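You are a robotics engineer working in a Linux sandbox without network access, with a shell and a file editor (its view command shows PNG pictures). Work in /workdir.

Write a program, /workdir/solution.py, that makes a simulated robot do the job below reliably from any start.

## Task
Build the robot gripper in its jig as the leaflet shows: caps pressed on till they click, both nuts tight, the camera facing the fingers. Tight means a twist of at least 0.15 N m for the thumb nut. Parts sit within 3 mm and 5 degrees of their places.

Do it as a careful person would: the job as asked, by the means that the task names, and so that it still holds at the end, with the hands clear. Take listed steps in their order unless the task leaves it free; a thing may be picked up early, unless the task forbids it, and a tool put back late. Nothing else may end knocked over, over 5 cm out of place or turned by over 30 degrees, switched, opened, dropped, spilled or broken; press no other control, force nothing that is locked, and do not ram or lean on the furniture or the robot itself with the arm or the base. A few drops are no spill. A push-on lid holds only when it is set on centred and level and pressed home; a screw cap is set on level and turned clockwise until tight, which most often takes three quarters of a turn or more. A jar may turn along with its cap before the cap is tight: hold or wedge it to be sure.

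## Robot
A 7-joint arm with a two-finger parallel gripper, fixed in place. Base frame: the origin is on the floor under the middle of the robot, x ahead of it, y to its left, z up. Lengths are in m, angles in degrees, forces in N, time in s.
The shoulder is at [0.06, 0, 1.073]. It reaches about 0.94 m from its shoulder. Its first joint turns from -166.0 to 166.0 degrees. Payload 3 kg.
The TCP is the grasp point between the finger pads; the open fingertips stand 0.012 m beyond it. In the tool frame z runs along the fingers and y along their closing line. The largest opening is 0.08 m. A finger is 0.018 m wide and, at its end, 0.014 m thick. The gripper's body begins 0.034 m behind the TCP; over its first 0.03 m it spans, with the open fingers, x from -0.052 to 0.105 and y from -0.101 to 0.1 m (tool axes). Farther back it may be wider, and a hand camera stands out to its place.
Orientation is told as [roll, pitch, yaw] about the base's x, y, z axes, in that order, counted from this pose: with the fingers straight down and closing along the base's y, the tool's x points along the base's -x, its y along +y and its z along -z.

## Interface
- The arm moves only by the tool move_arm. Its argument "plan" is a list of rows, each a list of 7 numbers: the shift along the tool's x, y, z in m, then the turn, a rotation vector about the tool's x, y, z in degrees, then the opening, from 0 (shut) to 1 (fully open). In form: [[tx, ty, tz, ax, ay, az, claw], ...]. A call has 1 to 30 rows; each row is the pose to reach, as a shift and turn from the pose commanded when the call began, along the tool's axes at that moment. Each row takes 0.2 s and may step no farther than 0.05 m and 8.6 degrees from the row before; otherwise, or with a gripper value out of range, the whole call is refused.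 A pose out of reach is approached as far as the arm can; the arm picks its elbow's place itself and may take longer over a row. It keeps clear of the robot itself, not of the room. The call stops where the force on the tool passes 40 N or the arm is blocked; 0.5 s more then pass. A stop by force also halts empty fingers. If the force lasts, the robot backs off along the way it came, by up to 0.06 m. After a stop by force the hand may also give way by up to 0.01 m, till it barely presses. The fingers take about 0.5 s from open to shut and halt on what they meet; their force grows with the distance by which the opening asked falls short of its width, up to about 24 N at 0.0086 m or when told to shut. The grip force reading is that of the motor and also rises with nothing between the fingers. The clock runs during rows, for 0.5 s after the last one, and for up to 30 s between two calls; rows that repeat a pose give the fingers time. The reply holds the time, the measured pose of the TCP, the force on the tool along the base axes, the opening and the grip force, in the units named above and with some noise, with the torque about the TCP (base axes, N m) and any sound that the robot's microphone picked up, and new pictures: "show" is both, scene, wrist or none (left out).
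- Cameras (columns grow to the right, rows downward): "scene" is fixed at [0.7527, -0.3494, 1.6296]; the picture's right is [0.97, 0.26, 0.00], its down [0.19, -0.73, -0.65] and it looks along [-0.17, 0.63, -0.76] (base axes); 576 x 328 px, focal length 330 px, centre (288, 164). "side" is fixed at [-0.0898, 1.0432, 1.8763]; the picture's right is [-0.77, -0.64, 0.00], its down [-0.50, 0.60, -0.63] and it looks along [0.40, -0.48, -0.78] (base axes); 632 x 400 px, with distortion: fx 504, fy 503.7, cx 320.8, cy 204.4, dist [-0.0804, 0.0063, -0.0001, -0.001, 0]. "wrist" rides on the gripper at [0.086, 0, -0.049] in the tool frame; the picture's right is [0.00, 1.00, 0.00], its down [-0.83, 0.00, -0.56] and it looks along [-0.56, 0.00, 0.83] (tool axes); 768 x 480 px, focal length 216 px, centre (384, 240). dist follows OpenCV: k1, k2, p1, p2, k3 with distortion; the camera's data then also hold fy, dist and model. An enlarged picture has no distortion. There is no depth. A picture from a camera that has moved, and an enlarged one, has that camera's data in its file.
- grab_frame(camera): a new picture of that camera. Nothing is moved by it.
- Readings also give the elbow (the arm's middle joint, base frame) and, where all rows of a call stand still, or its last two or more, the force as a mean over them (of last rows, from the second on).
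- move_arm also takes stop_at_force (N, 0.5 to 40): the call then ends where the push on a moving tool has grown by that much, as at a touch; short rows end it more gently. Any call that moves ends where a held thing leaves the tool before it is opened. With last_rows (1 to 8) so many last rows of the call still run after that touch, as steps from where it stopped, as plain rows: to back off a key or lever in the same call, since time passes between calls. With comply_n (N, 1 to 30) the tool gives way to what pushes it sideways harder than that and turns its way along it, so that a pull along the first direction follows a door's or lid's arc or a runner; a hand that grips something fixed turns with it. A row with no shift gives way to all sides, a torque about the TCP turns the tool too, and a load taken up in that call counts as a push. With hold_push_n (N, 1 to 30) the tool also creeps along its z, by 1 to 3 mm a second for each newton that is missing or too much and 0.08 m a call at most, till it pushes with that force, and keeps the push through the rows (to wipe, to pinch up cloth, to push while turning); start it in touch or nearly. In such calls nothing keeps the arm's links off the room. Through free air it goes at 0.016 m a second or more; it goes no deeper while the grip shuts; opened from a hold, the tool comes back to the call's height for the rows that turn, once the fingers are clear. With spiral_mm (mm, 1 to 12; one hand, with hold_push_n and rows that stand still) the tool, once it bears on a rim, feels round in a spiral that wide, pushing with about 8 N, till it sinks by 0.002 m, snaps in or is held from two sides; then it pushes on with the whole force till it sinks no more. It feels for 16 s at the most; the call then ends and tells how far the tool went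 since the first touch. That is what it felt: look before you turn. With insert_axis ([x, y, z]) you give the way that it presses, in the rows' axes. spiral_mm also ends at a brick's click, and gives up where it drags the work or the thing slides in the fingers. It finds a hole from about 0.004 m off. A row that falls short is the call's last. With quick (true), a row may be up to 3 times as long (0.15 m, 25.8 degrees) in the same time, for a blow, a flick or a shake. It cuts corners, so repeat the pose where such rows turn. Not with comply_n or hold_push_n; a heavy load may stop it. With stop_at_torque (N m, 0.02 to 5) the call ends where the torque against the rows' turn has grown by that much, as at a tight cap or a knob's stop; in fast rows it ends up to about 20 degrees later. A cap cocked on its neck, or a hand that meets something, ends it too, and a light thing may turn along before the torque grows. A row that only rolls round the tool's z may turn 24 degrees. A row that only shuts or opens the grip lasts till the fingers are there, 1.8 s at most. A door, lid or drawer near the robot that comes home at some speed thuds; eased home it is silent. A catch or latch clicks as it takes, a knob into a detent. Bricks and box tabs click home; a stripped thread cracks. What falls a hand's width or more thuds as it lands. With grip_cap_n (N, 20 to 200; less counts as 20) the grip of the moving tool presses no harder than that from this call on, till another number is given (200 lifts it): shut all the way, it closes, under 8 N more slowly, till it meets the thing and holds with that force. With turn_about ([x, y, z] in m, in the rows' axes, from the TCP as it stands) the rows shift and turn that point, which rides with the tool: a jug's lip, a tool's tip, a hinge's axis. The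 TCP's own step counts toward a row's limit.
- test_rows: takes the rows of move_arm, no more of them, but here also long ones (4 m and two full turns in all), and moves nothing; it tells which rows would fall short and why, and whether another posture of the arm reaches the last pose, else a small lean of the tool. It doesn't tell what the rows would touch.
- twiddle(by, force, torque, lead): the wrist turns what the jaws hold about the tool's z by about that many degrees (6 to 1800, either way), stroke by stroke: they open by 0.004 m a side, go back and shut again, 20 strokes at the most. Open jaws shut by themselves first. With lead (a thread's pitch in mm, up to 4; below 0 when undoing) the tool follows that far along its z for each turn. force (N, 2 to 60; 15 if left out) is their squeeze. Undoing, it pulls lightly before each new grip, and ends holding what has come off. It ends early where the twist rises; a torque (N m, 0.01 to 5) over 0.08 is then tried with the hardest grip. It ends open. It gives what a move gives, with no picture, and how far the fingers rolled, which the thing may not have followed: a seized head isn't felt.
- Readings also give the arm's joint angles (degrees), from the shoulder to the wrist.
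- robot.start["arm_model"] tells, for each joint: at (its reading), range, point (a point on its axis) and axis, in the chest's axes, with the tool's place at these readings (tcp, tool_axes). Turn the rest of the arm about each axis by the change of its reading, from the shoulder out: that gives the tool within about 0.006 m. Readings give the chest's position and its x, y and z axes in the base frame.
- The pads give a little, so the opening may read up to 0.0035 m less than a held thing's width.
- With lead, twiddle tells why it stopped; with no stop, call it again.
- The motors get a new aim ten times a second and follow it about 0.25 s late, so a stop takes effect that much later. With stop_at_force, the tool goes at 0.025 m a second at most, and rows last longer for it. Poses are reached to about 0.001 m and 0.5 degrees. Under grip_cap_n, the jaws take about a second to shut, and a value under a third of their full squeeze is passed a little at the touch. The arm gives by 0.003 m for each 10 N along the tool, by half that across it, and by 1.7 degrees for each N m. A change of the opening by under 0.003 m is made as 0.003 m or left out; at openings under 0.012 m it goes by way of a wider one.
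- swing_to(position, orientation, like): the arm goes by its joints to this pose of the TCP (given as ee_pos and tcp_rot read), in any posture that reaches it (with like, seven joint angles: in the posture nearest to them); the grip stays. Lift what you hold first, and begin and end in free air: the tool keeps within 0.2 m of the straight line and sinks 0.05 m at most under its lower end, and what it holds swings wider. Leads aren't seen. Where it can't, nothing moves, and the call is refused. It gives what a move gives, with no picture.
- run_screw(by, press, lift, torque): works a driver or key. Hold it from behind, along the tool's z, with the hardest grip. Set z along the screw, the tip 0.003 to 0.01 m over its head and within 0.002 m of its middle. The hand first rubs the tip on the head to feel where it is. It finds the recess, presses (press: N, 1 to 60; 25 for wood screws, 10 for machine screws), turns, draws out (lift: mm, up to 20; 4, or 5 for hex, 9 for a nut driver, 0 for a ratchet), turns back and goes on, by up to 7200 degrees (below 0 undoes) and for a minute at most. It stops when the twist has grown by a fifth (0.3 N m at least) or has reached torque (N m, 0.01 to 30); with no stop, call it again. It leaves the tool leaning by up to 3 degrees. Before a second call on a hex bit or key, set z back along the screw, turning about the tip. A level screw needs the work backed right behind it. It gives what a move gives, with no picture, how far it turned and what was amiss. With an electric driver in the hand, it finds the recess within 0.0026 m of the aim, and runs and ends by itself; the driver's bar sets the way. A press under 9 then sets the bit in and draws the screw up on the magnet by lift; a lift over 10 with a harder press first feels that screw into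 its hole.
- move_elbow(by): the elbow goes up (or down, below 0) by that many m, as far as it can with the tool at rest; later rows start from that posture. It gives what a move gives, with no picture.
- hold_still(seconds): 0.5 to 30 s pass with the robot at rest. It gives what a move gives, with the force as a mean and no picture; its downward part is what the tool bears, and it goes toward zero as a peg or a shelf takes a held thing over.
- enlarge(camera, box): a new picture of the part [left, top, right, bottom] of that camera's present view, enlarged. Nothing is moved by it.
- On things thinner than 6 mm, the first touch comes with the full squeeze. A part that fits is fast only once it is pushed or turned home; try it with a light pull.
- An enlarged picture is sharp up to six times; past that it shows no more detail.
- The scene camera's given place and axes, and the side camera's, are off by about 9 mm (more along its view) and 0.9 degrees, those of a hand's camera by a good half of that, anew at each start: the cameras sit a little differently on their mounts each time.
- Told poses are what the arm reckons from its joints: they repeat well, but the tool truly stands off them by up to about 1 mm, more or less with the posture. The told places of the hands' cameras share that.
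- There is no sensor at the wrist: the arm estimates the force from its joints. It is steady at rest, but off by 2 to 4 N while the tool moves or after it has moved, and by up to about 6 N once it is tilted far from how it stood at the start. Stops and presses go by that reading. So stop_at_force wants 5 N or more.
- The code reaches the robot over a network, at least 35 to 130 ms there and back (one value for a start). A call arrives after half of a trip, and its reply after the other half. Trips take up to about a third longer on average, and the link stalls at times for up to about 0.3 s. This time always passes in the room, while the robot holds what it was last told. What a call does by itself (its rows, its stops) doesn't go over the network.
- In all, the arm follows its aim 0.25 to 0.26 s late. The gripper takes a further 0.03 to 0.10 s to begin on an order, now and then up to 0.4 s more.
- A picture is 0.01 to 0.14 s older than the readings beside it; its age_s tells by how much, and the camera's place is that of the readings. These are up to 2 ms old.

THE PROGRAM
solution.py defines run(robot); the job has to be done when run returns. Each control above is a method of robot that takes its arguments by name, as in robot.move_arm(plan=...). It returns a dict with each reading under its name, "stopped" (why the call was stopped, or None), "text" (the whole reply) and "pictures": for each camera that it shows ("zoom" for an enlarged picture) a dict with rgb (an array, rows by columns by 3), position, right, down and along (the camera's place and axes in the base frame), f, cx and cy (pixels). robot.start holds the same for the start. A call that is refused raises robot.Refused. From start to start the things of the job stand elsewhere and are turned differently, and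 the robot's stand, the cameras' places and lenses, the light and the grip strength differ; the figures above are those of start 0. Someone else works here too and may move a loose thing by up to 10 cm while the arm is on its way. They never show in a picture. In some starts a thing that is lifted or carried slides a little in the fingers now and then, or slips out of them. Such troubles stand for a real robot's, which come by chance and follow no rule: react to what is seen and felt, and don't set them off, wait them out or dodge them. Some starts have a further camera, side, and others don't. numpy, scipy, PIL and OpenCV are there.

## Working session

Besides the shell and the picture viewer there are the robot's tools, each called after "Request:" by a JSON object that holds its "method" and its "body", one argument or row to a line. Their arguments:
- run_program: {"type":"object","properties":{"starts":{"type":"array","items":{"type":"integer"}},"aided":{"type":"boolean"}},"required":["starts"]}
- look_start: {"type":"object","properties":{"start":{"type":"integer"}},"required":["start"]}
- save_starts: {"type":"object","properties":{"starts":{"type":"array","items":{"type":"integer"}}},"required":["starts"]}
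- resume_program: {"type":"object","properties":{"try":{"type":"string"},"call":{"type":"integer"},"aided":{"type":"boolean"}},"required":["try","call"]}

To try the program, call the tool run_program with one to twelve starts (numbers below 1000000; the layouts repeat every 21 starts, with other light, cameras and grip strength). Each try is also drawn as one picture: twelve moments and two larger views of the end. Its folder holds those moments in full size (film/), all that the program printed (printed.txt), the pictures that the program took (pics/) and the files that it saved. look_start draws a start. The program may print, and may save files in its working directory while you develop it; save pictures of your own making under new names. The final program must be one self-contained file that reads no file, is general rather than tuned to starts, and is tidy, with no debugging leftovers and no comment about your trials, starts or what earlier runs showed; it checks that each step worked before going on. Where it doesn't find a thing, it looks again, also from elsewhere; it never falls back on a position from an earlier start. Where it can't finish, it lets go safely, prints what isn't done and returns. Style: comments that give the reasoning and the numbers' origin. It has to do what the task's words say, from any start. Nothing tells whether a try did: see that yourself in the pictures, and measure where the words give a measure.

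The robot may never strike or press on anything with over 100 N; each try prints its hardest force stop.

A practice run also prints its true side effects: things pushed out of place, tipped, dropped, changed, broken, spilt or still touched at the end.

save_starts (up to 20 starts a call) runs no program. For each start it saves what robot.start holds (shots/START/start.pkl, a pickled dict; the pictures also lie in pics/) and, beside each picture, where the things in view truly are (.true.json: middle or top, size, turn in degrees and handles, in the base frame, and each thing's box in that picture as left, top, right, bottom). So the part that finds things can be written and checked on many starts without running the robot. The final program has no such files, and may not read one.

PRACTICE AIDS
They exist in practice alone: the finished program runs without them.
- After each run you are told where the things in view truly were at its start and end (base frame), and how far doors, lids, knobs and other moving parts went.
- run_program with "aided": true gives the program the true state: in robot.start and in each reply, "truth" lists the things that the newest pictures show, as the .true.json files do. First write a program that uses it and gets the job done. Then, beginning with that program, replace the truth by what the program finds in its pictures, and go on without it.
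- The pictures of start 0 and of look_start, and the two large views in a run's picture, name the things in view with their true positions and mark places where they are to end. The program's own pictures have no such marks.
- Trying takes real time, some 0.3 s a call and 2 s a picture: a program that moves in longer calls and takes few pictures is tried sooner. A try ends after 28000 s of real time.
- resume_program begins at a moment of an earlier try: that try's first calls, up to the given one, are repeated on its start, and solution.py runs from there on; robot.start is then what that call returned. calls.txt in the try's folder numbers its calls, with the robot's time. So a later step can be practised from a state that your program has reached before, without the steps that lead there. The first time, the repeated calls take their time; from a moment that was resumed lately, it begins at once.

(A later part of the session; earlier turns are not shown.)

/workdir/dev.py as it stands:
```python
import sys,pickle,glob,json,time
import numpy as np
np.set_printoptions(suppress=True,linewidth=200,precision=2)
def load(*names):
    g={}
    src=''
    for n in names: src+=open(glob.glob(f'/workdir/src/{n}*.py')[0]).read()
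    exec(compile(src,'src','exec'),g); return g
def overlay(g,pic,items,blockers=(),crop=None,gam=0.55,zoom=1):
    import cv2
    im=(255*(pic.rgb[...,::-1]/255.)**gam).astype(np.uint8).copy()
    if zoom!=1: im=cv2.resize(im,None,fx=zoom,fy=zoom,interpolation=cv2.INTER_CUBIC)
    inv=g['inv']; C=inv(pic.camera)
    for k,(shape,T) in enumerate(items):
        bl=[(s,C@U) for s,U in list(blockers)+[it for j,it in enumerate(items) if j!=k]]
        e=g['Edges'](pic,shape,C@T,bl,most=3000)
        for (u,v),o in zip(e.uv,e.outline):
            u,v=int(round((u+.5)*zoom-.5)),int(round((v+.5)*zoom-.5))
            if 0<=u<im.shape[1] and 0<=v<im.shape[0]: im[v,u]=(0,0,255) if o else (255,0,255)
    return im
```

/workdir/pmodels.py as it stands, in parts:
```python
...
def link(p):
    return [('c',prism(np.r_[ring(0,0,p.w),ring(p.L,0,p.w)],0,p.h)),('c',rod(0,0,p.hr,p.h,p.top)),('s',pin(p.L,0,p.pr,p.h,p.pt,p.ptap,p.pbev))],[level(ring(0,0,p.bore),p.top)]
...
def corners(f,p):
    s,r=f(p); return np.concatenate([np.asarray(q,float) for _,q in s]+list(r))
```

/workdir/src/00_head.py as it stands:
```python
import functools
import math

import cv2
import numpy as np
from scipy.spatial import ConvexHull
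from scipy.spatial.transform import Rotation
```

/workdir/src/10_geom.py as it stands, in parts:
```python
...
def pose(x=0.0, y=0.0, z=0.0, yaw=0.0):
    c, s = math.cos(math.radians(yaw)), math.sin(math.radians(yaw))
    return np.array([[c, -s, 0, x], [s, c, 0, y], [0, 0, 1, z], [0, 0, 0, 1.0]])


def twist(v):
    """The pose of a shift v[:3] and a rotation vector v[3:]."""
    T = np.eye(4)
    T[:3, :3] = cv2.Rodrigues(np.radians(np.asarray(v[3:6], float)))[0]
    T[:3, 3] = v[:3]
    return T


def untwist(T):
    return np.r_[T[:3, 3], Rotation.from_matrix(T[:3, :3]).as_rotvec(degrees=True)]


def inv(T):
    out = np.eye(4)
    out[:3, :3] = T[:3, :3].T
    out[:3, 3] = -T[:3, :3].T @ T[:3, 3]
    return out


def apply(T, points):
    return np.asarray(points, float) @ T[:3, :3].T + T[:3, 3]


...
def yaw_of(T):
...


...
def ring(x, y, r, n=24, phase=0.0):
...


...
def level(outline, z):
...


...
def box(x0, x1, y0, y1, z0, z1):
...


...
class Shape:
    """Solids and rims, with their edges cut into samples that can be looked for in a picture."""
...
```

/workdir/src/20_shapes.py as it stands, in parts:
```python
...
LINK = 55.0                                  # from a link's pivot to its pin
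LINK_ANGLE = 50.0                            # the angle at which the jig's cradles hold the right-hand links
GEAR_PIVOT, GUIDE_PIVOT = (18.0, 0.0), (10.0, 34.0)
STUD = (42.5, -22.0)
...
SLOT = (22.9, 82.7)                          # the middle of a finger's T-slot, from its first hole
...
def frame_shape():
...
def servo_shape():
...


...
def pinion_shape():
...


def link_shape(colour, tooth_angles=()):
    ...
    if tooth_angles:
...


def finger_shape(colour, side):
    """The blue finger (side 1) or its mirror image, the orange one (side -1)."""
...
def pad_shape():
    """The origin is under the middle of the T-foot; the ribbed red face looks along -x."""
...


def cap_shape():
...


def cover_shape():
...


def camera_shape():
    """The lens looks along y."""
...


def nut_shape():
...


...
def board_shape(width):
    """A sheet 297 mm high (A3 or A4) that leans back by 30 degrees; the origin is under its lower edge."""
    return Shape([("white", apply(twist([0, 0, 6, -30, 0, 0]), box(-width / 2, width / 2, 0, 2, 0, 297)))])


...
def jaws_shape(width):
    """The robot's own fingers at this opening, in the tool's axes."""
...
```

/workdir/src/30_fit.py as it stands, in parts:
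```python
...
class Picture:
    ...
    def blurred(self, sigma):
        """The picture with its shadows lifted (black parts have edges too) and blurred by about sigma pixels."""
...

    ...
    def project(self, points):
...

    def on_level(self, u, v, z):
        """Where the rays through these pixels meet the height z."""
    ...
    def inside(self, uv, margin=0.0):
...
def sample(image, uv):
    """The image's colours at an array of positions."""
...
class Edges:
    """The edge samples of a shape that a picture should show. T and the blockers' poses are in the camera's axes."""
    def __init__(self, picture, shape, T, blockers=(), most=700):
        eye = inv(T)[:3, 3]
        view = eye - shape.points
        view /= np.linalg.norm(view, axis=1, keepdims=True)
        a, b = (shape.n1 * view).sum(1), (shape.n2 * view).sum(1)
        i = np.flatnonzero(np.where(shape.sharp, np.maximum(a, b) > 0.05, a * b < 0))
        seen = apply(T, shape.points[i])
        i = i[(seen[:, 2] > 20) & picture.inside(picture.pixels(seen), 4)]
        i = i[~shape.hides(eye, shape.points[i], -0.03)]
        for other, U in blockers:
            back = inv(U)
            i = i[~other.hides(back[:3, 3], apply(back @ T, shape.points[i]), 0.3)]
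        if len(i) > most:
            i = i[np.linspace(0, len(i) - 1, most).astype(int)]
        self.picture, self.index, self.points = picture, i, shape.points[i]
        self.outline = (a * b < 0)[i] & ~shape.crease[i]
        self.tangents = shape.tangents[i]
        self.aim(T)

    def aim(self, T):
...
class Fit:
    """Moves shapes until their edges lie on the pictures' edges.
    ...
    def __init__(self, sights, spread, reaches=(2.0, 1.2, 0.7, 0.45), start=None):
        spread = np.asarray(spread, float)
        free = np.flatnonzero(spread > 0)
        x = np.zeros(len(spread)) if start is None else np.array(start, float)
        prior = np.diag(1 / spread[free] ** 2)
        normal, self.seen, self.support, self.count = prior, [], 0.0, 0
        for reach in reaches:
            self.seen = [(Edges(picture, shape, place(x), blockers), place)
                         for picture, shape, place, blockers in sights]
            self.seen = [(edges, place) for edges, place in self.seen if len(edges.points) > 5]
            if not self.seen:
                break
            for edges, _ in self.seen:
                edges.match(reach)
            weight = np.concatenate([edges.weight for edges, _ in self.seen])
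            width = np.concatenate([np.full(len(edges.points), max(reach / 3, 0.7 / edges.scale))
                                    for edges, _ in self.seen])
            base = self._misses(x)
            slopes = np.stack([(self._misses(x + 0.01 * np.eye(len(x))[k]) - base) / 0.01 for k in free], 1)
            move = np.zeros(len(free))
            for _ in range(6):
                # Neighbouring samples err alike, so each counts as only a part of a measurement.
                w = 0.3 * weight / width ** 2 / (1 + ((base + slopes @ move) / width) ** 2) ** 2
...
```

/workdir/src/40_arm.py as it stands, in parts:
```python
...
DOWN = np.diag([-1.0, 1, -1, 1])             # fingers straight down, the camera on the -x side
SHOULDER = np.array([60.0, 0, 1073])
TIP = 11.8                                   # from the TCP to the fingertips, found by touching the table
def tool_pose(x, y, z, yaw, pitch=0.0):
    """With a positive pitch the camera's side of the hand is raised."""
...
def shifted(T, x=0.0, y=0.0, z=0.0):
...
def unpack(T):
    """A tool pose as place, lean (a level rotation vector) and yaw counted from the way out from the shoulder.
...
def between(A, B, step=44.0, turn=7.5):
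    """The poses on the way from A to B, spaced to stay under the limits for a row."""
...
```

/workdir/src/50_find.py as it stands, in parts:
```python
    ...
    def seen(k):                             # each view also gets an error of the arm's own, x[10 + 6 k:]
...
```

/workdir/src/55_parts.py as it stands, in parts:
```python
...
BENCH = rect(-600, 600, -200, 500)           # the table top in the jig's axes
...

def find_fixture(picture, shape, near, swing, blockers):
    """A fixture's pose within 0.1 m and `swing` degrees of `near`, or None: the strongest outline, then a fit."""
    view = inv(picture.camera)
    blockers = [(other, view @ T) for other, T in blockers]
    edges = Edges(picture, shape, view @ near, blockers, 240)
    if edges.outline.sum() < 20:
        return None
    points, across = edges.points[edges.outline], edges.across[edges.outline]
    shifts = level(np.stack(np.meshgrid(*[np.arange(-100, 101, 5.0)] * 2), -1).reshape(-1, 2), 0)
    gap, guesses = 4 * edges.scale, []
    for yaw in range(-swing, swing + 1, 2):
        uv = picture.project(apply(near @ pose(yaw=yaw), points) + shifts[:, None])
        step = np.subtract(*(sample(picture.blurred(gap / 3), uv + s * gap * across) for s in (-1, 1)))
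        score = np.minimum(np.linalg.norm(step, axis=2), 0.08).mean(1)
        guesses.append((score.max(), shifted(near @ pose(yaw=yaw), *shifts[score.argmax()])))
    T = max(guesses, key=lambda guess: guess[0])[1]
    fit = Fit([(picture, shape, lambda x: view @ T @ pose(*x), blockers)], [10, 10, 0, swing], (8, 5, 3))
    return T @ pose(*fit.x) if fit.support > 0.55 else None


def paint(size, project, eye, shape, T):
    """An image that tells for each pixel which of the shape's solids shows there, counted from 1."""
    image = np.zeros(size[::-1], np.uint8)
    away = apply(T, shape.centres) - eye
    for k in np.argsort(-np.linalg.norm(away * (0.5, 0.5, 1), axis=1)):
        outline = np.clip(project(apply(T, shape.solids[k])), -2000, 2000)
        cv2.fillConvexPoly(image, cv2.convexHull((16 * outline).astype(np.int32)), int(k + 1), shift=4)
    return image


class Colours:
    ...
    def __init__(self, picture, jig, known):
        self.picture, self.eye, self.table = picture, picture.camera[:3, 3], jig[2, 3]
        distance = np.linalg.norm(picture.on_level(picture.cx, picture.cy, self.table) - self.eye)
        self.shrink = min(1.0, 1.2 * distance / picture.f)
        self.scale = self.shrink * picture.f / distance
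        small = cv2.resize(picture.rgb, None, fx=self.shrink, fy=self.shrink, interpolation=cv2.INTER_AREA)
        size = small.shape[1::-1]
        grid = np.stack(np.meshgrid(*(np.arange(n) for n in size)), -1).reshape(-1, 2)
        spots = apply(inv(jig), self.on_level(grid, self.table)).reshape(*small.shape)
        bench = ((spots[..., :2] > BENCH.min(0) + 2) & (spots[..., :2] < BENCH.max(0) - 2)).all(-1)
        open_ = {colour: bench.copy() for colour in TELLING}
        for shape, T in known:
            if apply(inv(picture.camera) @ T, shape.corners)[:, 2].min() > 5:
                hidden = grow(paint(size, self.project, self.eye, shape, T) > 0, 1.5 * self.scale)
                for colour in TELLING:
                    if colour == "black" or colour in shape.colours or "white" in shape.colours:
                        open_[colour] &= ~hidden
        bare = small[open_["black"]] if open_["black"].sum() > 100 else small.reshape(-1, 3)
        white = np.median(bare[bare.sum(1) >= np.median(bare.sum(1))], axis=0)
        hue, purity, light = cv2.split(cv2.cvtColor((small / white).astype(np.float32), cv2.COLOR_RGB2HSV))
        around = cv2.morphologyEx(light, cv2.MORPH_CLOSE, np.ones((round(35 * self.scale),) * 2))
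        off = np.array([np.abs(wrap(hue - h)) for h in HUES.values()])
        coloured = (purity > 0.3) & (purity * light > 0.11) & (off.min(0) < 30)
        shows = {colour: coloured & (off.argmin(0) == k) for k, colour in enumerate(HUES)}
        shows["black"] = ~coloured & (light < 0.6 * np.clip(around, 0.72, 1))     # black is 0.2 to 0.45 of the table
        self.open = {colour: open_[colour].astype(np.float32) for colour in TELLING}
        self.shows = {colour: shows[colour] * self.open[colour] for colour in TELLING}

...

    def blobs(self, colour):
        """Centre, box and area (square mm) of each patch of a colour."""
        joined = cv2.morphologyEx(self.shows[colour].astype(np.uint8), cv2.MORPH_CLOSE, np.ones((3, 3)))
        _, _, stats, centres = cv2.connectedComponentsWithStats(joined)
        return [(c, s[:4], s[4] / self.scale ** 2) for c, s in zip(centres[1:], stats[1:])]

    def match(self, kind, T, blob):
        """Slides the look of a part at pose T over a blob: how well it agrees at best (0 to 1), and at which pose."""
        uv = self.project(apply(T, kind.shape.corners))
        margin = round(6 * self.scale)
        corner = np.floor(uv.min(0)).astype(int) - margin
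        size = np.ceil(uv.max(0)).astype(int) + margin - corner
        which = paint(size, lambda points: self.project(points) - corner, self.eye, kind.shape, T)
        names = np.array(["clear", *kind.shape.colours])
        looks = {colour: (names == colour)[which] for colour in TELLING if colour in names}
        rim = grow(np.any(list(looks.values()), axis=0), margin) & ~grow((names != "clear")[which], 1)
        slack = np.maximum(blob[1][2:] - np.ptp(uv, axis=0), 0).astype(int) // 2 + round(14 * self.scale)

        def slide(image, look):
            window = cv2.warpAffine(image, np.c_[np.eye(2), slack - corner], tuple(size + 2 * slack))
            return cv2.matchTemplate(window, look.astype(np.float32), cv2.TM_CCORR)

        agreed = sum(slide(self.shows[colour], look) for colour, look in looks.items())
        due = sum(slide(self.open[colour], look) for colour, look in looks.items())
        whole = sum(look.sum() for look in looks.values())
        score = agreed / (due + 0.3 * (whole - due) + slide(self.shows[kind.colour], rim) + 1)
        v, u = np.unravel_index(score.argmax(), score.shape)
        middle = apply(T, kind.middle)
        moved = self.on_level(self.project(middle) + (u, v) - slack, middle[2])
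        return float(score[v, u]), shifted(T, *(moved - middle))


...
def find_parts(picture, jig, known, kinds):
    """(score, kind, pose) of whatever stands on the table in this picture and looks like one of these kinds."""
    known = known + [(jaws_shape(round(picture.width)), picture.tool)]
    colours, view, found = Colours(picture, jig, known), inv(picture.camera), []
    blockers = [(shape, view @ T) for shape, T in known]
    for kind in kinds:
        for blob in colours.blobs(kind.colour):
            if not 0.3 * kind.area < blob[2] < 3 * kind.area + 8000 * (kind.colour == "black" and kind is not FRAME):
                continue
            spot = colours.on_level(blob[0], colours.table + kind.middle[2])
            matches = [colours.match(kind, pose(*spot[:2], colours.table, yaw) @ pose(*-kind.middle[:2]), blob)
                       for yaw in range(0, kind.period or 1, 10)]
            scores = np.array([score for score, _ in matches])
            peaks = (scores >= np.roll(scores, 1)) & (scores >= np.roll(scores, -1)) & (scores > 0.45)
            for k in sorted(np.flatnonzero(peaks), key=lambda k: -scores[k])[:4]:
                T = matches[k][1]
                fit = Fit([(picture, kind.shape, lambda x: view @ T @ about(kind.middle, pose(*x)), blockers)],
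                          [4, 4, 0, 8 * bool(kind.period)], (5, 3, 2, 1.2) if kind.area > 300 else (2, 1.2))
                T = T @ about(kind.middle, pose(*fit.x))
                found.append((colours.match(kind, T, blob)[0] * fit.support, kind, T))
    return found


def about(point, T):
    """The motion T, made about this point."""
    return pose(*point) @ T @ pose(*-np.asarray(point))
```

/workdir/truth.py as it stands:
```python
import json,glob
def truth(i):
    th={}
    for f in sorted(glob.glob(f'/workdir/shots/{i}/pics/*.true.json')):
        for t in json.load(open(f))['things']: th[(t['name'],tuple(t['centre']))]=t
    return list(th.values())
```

```bash
cd /workdir; python - <<'EOF'
s=open('src/20_shapes.py').read()
s=s.replace('''    return Shape([("white", apply(twist([0, 0, 6, -30, 0, 0]), box(-width / 2, width / 2, 0, 2, 0, 297)))])''',
'''    strips = [box(-width / 2, width / 2, 0, 2, z, z + 27) for z in range(0, 297, 27)]
    return Shape([("white", apply(twist([0, 0, 6, -30, 0, 0]), strip)) for strip in strips])''')
open('src/20_shapes.py','w').write(s)

s=open('src/30_fit.py').read()
old=s[s.index('        normal, self.seen, self.support'):s.index('            weight = np.concatenate')]
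new='''        normal, self.support, self.count = prior, 0.0, 0
        every = [None] * len(sights)
        for reach in reaches:
            for k, (picture, shape, place, blockers) in enumerate(sights):
                T = place(x)
                if every[k] is None or np.abs(untwist(inv(every[k].T) @ T)).max() > 1.5:
                    every[k] = Edges(picture, shape, T, blockers)
                every[k].aim(T)
            self.seen = [(edges, sight[2]) for edges, sight in zip(every, sights) if len(edges.points) > 5]
            if not self.seen:
                break
            for edges, _ in self.seen:
                edges.match(reach)
'''
s=s.replace(old,new).replace("self.picture, self.index, self.points = picture, i, shape.points[i]","self.picture, self.T, self.points = picture, T, shape.points[i]")
open('src/30_fit.py','w').write(s)

s=open('src/55_parts.py').read()
s=s.replace("(off.min(0) < 30)","(off.min(0) < 18)")
old=s[s.index('def find_fixture'):s.index('def paint')]
new='''def find_fixture(pictures, shape, near, swing):
    """A fixture's pose within 0.1 m and `swing` degrees of `near`, or None: the strongest outlines, then a fit."""
    shifts = level(np.stack(np.meshgrid(*[np.arange(-100, 101, 4.0)] * 2), -1).reshape(-1, 2), 0)
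    best = 0.5, None
    for picture in pictures:
        view = inv(picture.camera)
        blockers = [(jaws_shape(round(picture.width)), view @ picture.tool)]
        if picture.inside(picture.project(apply(near, shape.corners))).mean() < 0.9:
            continue
        edges = Edges(picture, shape, view @ near, blockers, 240)
        points, across = edges.points[edges.outline], edges.across[edges.outline]
        gap, guesses = max(3 * edges.scale, 1.5), []
        for yaw in range(-swing, swing + 1, 2):
            uv = picture.project(apply(near @ pose(yaw=yaw), points) + shifts[:, None])
            step = np.subtract(*(sample(picture.blurred(gap / 3), uv + s * gap * across) for s in (-1, 1)))
            score = np.minimum(np.linalg.norm(step, axis=2), 0.08).sum(1)
            guesses += [(score[k], shifted(near @ pose(yaw=yaw), *shifts[k])) for k in np.argsort(-score)[:6]]
        for _, T in sorted(guesses, key=lambda guess: -guess[0])[:6]:
            fit = Fit([(picture, shape, lambda x: view @ T @ pose(*x), blockers)], [10, 10, 0, swing], (6, 4, 2))
            if fit.support > best[0]:
                best = fit.support, T @ pose(*fit.x)
    return best[1]


'''
s=s.replace(old,new)
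old=s[s.index('    def blobs'):s.index('        names = np.array(["clear"')]
new='''    def blobs(self, colour):
        """Centre, size and area of each patch of a colour."""
        joined = cv2.morphologyEx(self.shows[colour].astype(np.uint8), cv2.MORPH_CLOSE, np.ones((3, 3)))
        _, _, stats, centres = cv2.connectedComponentsWithStats(joined)
        return [(c, s[2:4], s[4]) for c, s in zip(centres[1:], stats[1:]) if s[4] > 25 * self.scale ** 2]

    def area(self, kind, T):
        """How many pixels of its telling colour a part at this pose shows."""
        shift = 150 - self.project(apply(T, kind.middle))
        which = paint((300, 300), lambda points: self.project(points) + shift, self.eye, kind.shape, T)
        return (np.array(["", *kind.shape.colours]) == kind.colour)[which].sum()

    def match(self, kind, T, blob_size):
        """Slides the look of a part at pose T over a blob: how well it agrees at best (0 to 1), and at which pose."""
        uv = self.project(apply(T, kind.shape.corners))
        margin = round(6 * self.scale)
        corner = np.floor(uv.min(0)).astype(int) - margin
        size = np.ceil(uv.max(0)).astype(int) + margin - corner
        which = paint(size, lambda points: self.project(points) - corner, self.eye, kind.shape, T)
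'''
s=s.replace(old,new).replace("blob[1][2:] - np.ptp","blob_size - np.ptp")
old=s[s.index('        for blob in colours.blobs(kind.colour):'):s.index('def about')]
new='''        for centre, size, area in colours.blobs(kind.colour):
            spot = pose(*colours.on_level(centre, colours.table + kind.middle[2])[:2], colours.table)
            guesses = [spot @ pose(yaw=yaw) @ pose(*-kind.middle[:2]) for yaw in range(0, kind.period or 1, 10)]
            areas = [colours.area(kind, T) for T in guesses[::9]]
            if not 0.35 * min(areas) < area < 2.6 * max(areas):      # half hidden, or touching its twin
                continue
            matches = [colours.match(kind, T, size) for T in guesses]
            scores = np.array([score for score, _ in matches])
            peaks = (scores >= np.roll(scores, 1)) & (scores >= np.roll(scores, -1)) & (scores > 0.45)
            for k in sorted(np.flatnonzero(peaks), key=lambda k: -scores[k])[:4]:
                T = matches[k][1]
                fit = Fit([(picture, kind.shape, lambda x: view @ T @ about(kind.middle, pose(*x)), blockers)],
                          [4, 4, 0, 8 * bool(kind.period)], (4, 3, 2, 1.2) if kind.period else (2, 1.2))
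                T = T @ about(kind.middle, pose(*fit.x))
                found.append((colours.match(kind, T, 0)[0] * fit.support, kind, T))
    return found


'''
s=s.replace(old,new)
open('src/55_parts.py','w').write(s)
EOF
cat > src/57_kinds.py <<'EOF'
# ---------------------------------------------------------------- the parts and the leaflet's steps

# A hold: where the fingertips go in the part's axes, the way the jaws close (None: any way, the place is round),
# the width between them, and how much worse it is than the part's best hold.
Hold = collections.namedtuple("Hold", "x y z closing width cost")


class Kind:
    """A sort of part: its shape, the colour to find it by, the turn after which it looks the same, and its holds."""

    def __init__(self, name, shape, colour, period, holds):
        self.name, self.shape, self.colour, self.period = name, shape, colour, period
        self.holds = [Hold(*hold) for hold in holds]
        plan = paint((300, 300), lambda points: points[:, :2] + 150, (0, 0, 1e4), shape, np.eye(4))
        rows, columns = np.nonzero((np.array(["", *shape.colours]) == colour)[plan])
        height = np.mean([c[2] for c, shade in zip(shape.centres, shape.colours) if shade == colour])
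        self.middle = np.array([columns.mean() - 150, rows.mean() - 150, height])     # of what has that colour
        self.height = shape.corners[:, 2].max()


def link_kind(name, colour, tooth_angles=()):
    return Kind(name, link_shape(colour, tooth_angles), colour, 360, [(0, 0, 11.2, None, 14, 0), (36, 0, 1.8, 90, 14, 1)])


def finger_kind(colour, side):
    holds = [(5, 21, 1.8, -13.2, 16, 0), (14.6, 50, 1.8, -22.5, 16, 0.5), (21.3, SLOT[1], 6, 0, 15.8, 3),
             (21.3, SLOT[1], 6, 90, 33.7, 3)]
    return Kind(colour + " finger", finger_shape(colour, side), colour, 360,
                [(side * x, y, z, side * closing, width, cost) for x, y, z, closing, width, cost in holds])


FRAME = Kind("frame", frame_shape(), "black", 360,       # by its block, or across two of its pins
             [(0, -55, 17, 0, 31.2, 0), (0, 0, 26, 0, 42, 1), (14, 17, 26, 103.2, 41, 3), (-14, 17, 26, 76.8, 41, 3)])
SERVO = Kind("servo", servo_shape(), "black", 360,       # a stud stands beside its seat, so the first hold is offset
             [(0, -7.5, 30.5, 0, 39.6, 0), (0, 0, 30.5, 0, 39.6, 0), (0, 0, 30, 90, 19.7, 0)])
PINION = Kind("pinion", pinion_shape(), "yellow", 90, [(0, 0, 11.2, None, 16, 0)])
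ORANGE_LINK = link_kind("orange gear link", "orange", range(50, 311, 20))
BLUE_LINK = link_kind("blue gear link", "blue", range(40, 321, 20))
GUIDE = link_kind("guide link", "green")
ORANGE_FINGER, BLUE_FINGER = finger_kind("orange", -1), finger_kind("blue", 1)
CAP = Kind("cap", cap_shape(), "black", 0, [(0, 0, 2.2, None, 16, 0)])
PAD = Kind("pad", pad_shape(), "red", 360, [(-5.6, 0, 11.5, 0, 16.2, 0), (-9.9, 0, 7, 90, 31.4, 1)])
COVER = Kind("cover", cover_shape(), "black", 360, [(0, 17, 8.2, 0, 25.6, 0), (0, 17, 8.2, 90, 17.7, 0.5)])
NUT = Kind("nut", nut_shape(), "yellow", 0, [(0, 0, 4.5, None, 21.6, 0)])
CAMERA = Kind("camera", camera_shape(), "teal", 360, [(0, 0, 19, 0, 29.9, 0), (0, 2.9, 19, 90, 23.8, 1.5)])


class Step:
    """One part's place in the jig's axes.

    entry: how far above its seat it may first touch something. hosts: two of its points, each with the step whose
    part carries it (None: the jig). slide: how far above its seat it may be let go, being guided by then.
    """

    def __init__(self, name, kind, seat, entry, hosts, slide=0.0):
        self.name, self.kind, self.seat, self.entry, self.hosts, self.slide = name, kind, seat, entry, hosts, slide


def on(host):
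    return [((0, 0, 0), host), ((20, 0, 0), host)]


def leaflet():
    """The steps in the leaflet's order. Its last step has the nuts and the camera: the nuts need the room first."""
    frame = Step("frame", FRAME, pose(z=31.4), 9.4, on(None), 3)
    servo = Step("servo", SERVO, frame.seat @ pose(8, -30, -18.5), 26.5, on(frame), 8)
    pinion = Step("pinion", PINION, servo.seat @ pose(10, 0, 39.3), 10.8, on(servo), 2)
    gears, guides, fingers, caps, pads = [], [], [], [], []
    for side, word, gear_kind, finger_kind_ in ((1, "right", ORANGE_LINK, ORANGE_FINGER), (-1, "left", BLUE_LINK, BLUE_FINGER)):
        gear, guide = (Step(f"{word} {name} link", kind, pose(side * x, y, 52.8, 90 - side * (90 - LINK_ANGLE)), 27.6,
                            [((0, 0, 0), frame), ((LINK, 0, 0), None)], 3)
                       for name, kind, (x, y) in (("gear", gear_kind, GEAR_PIVOT), ("guide", GUIDE, GUIDE_PIVOT)))
        finger = Step(f"{word} finger", finger_kind_, pose(*apply(gear.seat, (LINK, 0, 9.75))), 17.3,
                      [((0, 0, 0), gear), ((-8 * side, 34, 0), guide)], 3)
        gears, guides, fingers = gears + [gear], guides + [guide], fingers + [finger]
        caps += [Step(f"cap of the {link.name}", CAP, link.seat @ pose(LINK, 0, 20), 7, on(link)) for link in (gear, guide)]
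        pads += [Step(f"{word} pad", PAD, finger.seat @ pose(-side * SLOT[0], SLOT[1], 2.8, 90 - 90 * side), 14.1,
                      on(finger), 5)]
    cover = Step("cover", COVER, frame.seat @ pose(z=42), 17, on(frame), 2)
    nuts = [Step(f"{word} nut", NUT, cover.seat @ pose(side * STUD[0], STUD[1], 5.9), 11.1, on(frame))
            for side, word in ((1, "right"), (-1, "left"))]
    camera = Step("camera", CAMERA, cover.seat @ pose(0, 17, 8), 11.9, on(cover))
    return [frame, servo, pinion, *gears, *guides, *fingers, *caps, *pads, cover, *nuts, camera]


STEPS = leaflet()


EOF
sed -i 's/^import functools/import collections\nimport functools/' src/00_head.py
cat > src/60_plan.py <<'EOF'
# ---------------------------------------------------------------- planning holds and ways

class Relief:
    """The height of whatever stands on the bench, in cells of half a millimetre."""

    def __init__(self, jig, things):
        self.to_cells = np.diag([2.0, 2, 1, 1]) @ pose(*(100 - BENCH.min(0))) @ inv(jig)
        self.heights = np.zeros((2 * (np.ptp(BENCH, axis=0) + 200)).astype(int)[::-1], np.float32)
        solids = [apply(self.to_cells @ T, solid) for shape, T in things for solid in shape.solids]
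        for solid in sorted(solids, key=lambda solid: solid[:, 2].max()):
            outline = cv2.convexHull((16 * solid[:, :2]).astype(np.int32))
            cv2.fillConvexPoly(self.heights, outline, float(solid[:, 2].max()), shift=4)

    def rise(self, T, points):
        """How far these points, at pose T, have to be raised to be clear of everything (below 0: they are)."""
        cells = apply(self.to_cells @ T, points)
        u, v = np.clip(np.rint(cells[:, :2]).astype(int), 0, np.array(self.heights.shape[::-1]) - 1).T
        return float((self.heights[v, u] - cells[:, 2]).max())


def skin(x0, x1, y0, y1, z, spacing, filled=True):
    """Points on a level rectangle, or only on its rim."""
    axes = [np.linspace(a, b, math.ceil((b - a) / spacing) + 1) for a, b in ((x0, x1), (y0, y1))]
    grid = np.stack(np.meshgrid(*axes), -1).reshape(-1, 2)
    return level(grid if filled else grid[np.isin(grid[:, 0], (x0, x1)) | np.isin(grid[:, 1], (y0, y1))], z)


@functools.lru_cache(maxsize=256)
def hand_points(opening, margin):
    """Points on the hand in the tool's axes, grown sideways by margin and downward by a little.

    Felt against the jig's posts, a finger is 14.7 mm thick over its last 15 mm and then swells by 0.57 mm a mm.
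    """
    points = []
    for height in (0, 3, 7, 11, 15, 18, 21, 24, 27, 30, 34, 38):
        half, thick = 8.8 + 0.04 * height + margin, 14.7 + 0.57 * max(height - 15, 0) + margin
        finger = skin(-half, half, opening / 2, opening / 2 + thick, TIP + 0.7 - height, 2.5, height == 0)
        points += [finger, finger * (1, -1, 1)]
    m = 2 + margin
    points += [skin(-22 - m, 22 + m, -102 - m, 102 + m, -32, 3.3), skin(-33 - m, 33 + m, -104 - m, 104 + m, -43, 4, False),
               skin(-52 - m, -20, -22 - m, 22 + m, -38, 4), skin(20, 68, -16 - m, 16 + m, -46, 4),
               skin(66 - m, 105 + m, -16 - m, 16 + m, -31, 4)]                 # body, cable box, camera's arm, camera
    points += [skin(-55 - m, 105 + m, -104 - m, 104 + m, -75, 12, False)]
    points += [level(ring(0, 0, 65 + m), z) for z in (-110, -150, -200)]       # wrist
    return np.concatenate(points)


def in_reach(T):
    """The arm's links span 0.719 m to the wrist, which is 0.207 m behind the TCP and 0.088 m to the side."""
    flange = T[:3, 3] - 207 * T[:3, 2] - SHOULDER
    along = flange @ T[:3, 2]
    span = math.hypot(along, math.sqrt(flange @ flange - along ** 2) - 88)
    return span < 709 and -98 < unpack(T)[5] < 188       # the last joint ends at about -105 and 195 degrees


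# A grasp: the hold, the tool's pose in the part's axes, its pitch, the opening that it comes and goes with, its cost.
Grasp = collections.namedtuple("Grasp", "hold tool pitch opening cost")


def grasps(kind, pitches=(0,)):
    """All ways of putting the tool on a part's holds, best first."""
    out = []
    for hold in kind.holds:
        for closing in range(0, 360, 10) if hold.closing is None else (hold.closing, hold.closing + 180):
            for pitch in pitches:
                # A pitched fingertip meets the part with its low corner, so that corner goes near the hold.
                corner = -np.clip(pitch / 5, -3, 3)
                z = hold.z + (8.8 - abs(corner)) * abs(math.sin(math.radians(pitch)))
                for aside in (0, -3, 3):
                    T = tool_pose(hold.x, hold.y, z, closing - 90, pitch) @ pose(aside - corner, 0, -TIP)
                    out.append(Grasp(hold, T, pitch, 0, hold.cost + abs(pitch) / 8 + 0.7 * abs(aside)))
    return sorted(out, key=lambda grasp: grasp.cost)


# The gap between each finger and the part, the room kept round the fingers, and the cost of having no more.
ROOMS = ((5.0, 5.0, 0.0), (4.0, 2.5, 0.6), (3.0, 1.5, 1.4), (2.2, 0.9, 3.0))


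def roomiest(relief, T, width, slide=0.0):
    """(cost, opening, rise) of the roomiest way to stand at T with open jaws, raised by `slide` at most; or None."""
    options = []
    for gap, margin, cost in ROOMS:
        rise = max(relief.rise(T, hand_points(width + 2 * gap, margin)), 0.0)
        if rise <= slide:
            options.append((cost + 0.5 * rise, width + 2 * gap, rise))
        if rise == 0:
            break
    return min(options, default=None)


def turns(kind):
    """The turns about its own axis that leave a part looking the same."""
    return [pose(yaw=yaw) for yaw in range(0, 360, kind.period or 10)]


def seatings(relief, step, seat):
    """For each upright grasp that suits the seat: (cost, the part's pose there, opening, rise)."""
    found, tried = {}, {}
    for k, grasp in enumerate(grasps(step.kind)):
        for turn in turns(step.kind):
            T = seat @ turn @ grasp.tool
            key = grasp.hold, tuple(np.rint(T[:2].ravel() * 20))
            if key not in tried:
                tried[key] = in_reach(T) and roomiest(relief, T, grasp.hold.width, step.slide)
            if tried[key]:
                cost = tried[key][0] + abs(unpack(T)[5] - 30) / 150
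                if cost < found.get(k, (np.inf,))[0]:
                    found[k] = (cost, seat @ turn, *tried[key][1:])
    return found


def best_grasp(relief, T, options):
    """The best of these grasps for a part at pose T, with its opening and whole cost; None if none has room."""
    best = None
    for grasp in sorted(options, key=lambda grasp: grasp.cost):
        if best and grasp.cost >= best.cost:
            break
        room = in_reach(T @ grasp.tool) and roomiest(relief, T @ grasp.tool, grasp.hold.width)
        if room:
            cost = grasp.cost + room[0] + abs(unpack(T @ grasp.tool)[5] - 30) / 150
            if not best or cost < best.cost:
                best = grasp._replace(opening=room[1], cost=cost)
    return best


def way(relief, start, end, points):
    """Poses from start to end: straight up, across as low as is safe for these points of the tool, straight down."""
    path = [start] + between(start, end, 12, 3.7)
    along = np.r_[0, np.cumsum([max(np.linalg.norm(b[:2, 3] - a[:2, 3]), 6) for a, b in zip(path, path[1:])])]
    need = np.array([T[2, 3] + max(relief.rise(T, points) + 10, 0) for T in path])
    z = (need - np.maximum(np.abs(along[:, None] - along) - 25, 0)).max(1)       # rises early, at 45 degrees
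    z = np.minimum(np.maximum.accumulate(z), np.maximum.accumulate(z[::-1])[::-1])
    across = [shifted(T, z=height - T[2, 3]) for T, height in zip(path, z)]
    up, down = between(start, across[0], 25), between(across[-1], end, 25)
    # The arm follows a quarter of a second late; a repeated pose keeps it from cutting a corner.
    return up + across[:1] * 2 + across[2::2] + across[-1:] * 3 + down + [end] * 2


EOF
cat > t10.py <<'EOF'
from dev import *
from truth import truth
t=time.time(); g=load('00','10','20','30','40','50','55','57','60'); globals().update(g); print('load',time.time()-t, len(hand_points(20,2)))
J=pose(547.5,349.6,735,-45)
things=[(JIG,J)]
for st in STEPS:
    things.append((st.kind.shape,J@st.seat))
    t=time.time(); R=Relief(J,things); t1=time.time()-t
    S=seatings(R,st,J@st.seat); G=grasps(st.kind)
    rows=sorted((G[k].cost+v[0],k,v) for k,v in S.items()); out=[];seen=set()
    for c,k,v in rows:
        T=inv(J)@v[1]@G[k].tool; key=(st.kind.holds.index(G[k].hold),round(yaw_of(T@DOWN)+90)%180)
        if key in seen: continue
        seen.add(key); out.append('h%d/%d c%.1f g%.1f r%.1f'%(*key,c,(v[2]-G[k].hold.width)/2,v[3]))
    print(st.name,'t %.2f %.2f'%(t1,time.time()-t),len(S),'/',len(G),'|',' | '.join(out[:9]))
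EOF
python t10.py
```

```text
load 0.5069723129272461 2814
frame t 0.00 0.02 18 / 24 | h0/0 c0.1 g5.0 r0.0 | h1/0 c1.1 g5.0 r0.0 | h3/77 c4.0 g4.0 r0.0 | h2/103 c4.2 g4.0 r0.0
servo t 0.01 0.02 1 / 18 | h0/0 c4.4 g4.0 r3.2
pinion t 0.00 0.05 104 / 108 | h0/150 c0.3 g5.0 r0.0 | h0/140 c0.4 g5.0 r0.0 | h0/130 c0.5 g5.0 r0.0 | h0/160 c1.7 g3.0 r0.0 | h0/120 c1.9 g3.0 r0.0 | h0/80 c3.4 g2.2 r0.0 | h0/90 c3.5 g2.2 r0.0 | h0/100 c3.5 g2.2 r0.0 | h0/110 c5.7 g2.2 r0.0
right gear link t 0.00 0.04 38 / 114 | h0/10 c0.1 g5.0 r0.0 | h0/30 c0.1 g5.0 r0.0 | h0/0 c0.1 g5.0 r0.0 | h0/40 c0.1 g5.0 r0.0 | h0/20 c0.6 g4.0 r0.0 | h0/170 c0.8 g4.0 r0.0 | h0/50 c1.6 g3.0 r0.0 | h1/140 c2.8 g3.0 r0.0 | h0/140 c3.4 g2.2 r0.1
left gear link t 0.01 0.04 81 / 114 | h0/140 c0.4 g5.0 r0.0 | h0/130 c0.5 g5.0 r0.0 | h0/120 c0.5 g5.0 r0.0 | h0/110 c0.6 g5.0 r0.0 | h0/10 c0.7 g4.0 r0.0 | h0/0 c0.7 g4.0 r0.0 | h0/170 c0.8 g4.0 r0.0 | h0/80 c1.0 g4.0 r0.0 | h0/90 c1.1 g4.0 r0.0
right guide link t 0.01 0.05 45 / 114 | h0/60 c0.3 g5.0 r0.0 | h0/50 c0.8 g4.0 r0.0 | h0/70 c0.9 g4.0 r0.0 | h0/90 c1.9 g3.0 r0.0 | h0/100 c1.9 g3.0 r0.0 | h0/110 c2.0 g3.0 r0.0 | h0/40 c2.8 g4.0 r0.0 | h0/140 c3.1 g4.0 r0.0 | h0/130 c3.2 g4.0 r0.0
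left guide link t 0.01 0.05 33 / 114 | h0/110 c1.2 g4.0 r0.0 | h0/70 c1.7 g3.0 r0.0 | h0/80 c1.8 g3.0 r0.0 | h0/90 c1.9 g3.0 r0.0 | h0/120 c3.2 g4.0 r0.0 | h0/60 c3.3 g2.2 r0.0 | h0/100 c3.5 g2.2 r0.0 | h0/50 c3.7 g3.0 r0.0 | h0/130 c4.0 g3.0 r0.0
right finger t 0.00 0.01 9 / 24 | h0/13 c0.0 g5.0 r0.0 | h1/22 c0.5 g5.0 r0.0 | h2/0 c3.1 g5.0 r0.0
left finger t 0.00 0.01 18 / 24 | h0/167 c0.3 g5.0 r0.0 | h1/158 c0.8 g5.0 r0.0 | h2/0 c3.2 g5.0 r0.0
cap of the right gear link t 0.00 0.17 108 / 108 | h0/20 c0.0 g5.0 r0.0
cap of the right guide link t 0.00 0.16 108 / 108 | h0/20 c0.0 g5.0 r0.0
cap of the left gear link t 0.00 0.17 108 / 108 | h0/30 c0.0 g5.0 r0.0
cap of the left guide link t 0.00 0.17 108 / 108 | h0/30 c0.0 g5.0 r0.0
right pad t 0.00 0.02 9 / 12 | h0/0 c1.8 g5.0 r3.3 | h1/90 c1.9 g5.0 r0.9
left pad t 0.00 0.01 12 / 12 | h0/0 c1.8 g5.0 r3.3 | h1/90 c1.9 g5.0 r0.9
cover t 0.00 0.01 9 / 12 | h0/0 c0.1 g5.0 r0.0 | h1/90 c1.0 g5.0 r0.0
right nut t 0.00 0.17 108 / 108 | h0/20 c0.0 g5.0 r0.0
left nut t 0.00 0.17 108 / 108 | h0/20 c0.0 g5.0 r0.0
camera t 0.00 0.01 9 / 12 | h0/0 c0.1 g5.0 r0.0 | h1/90 c2.0 g5.0 r0.0
```

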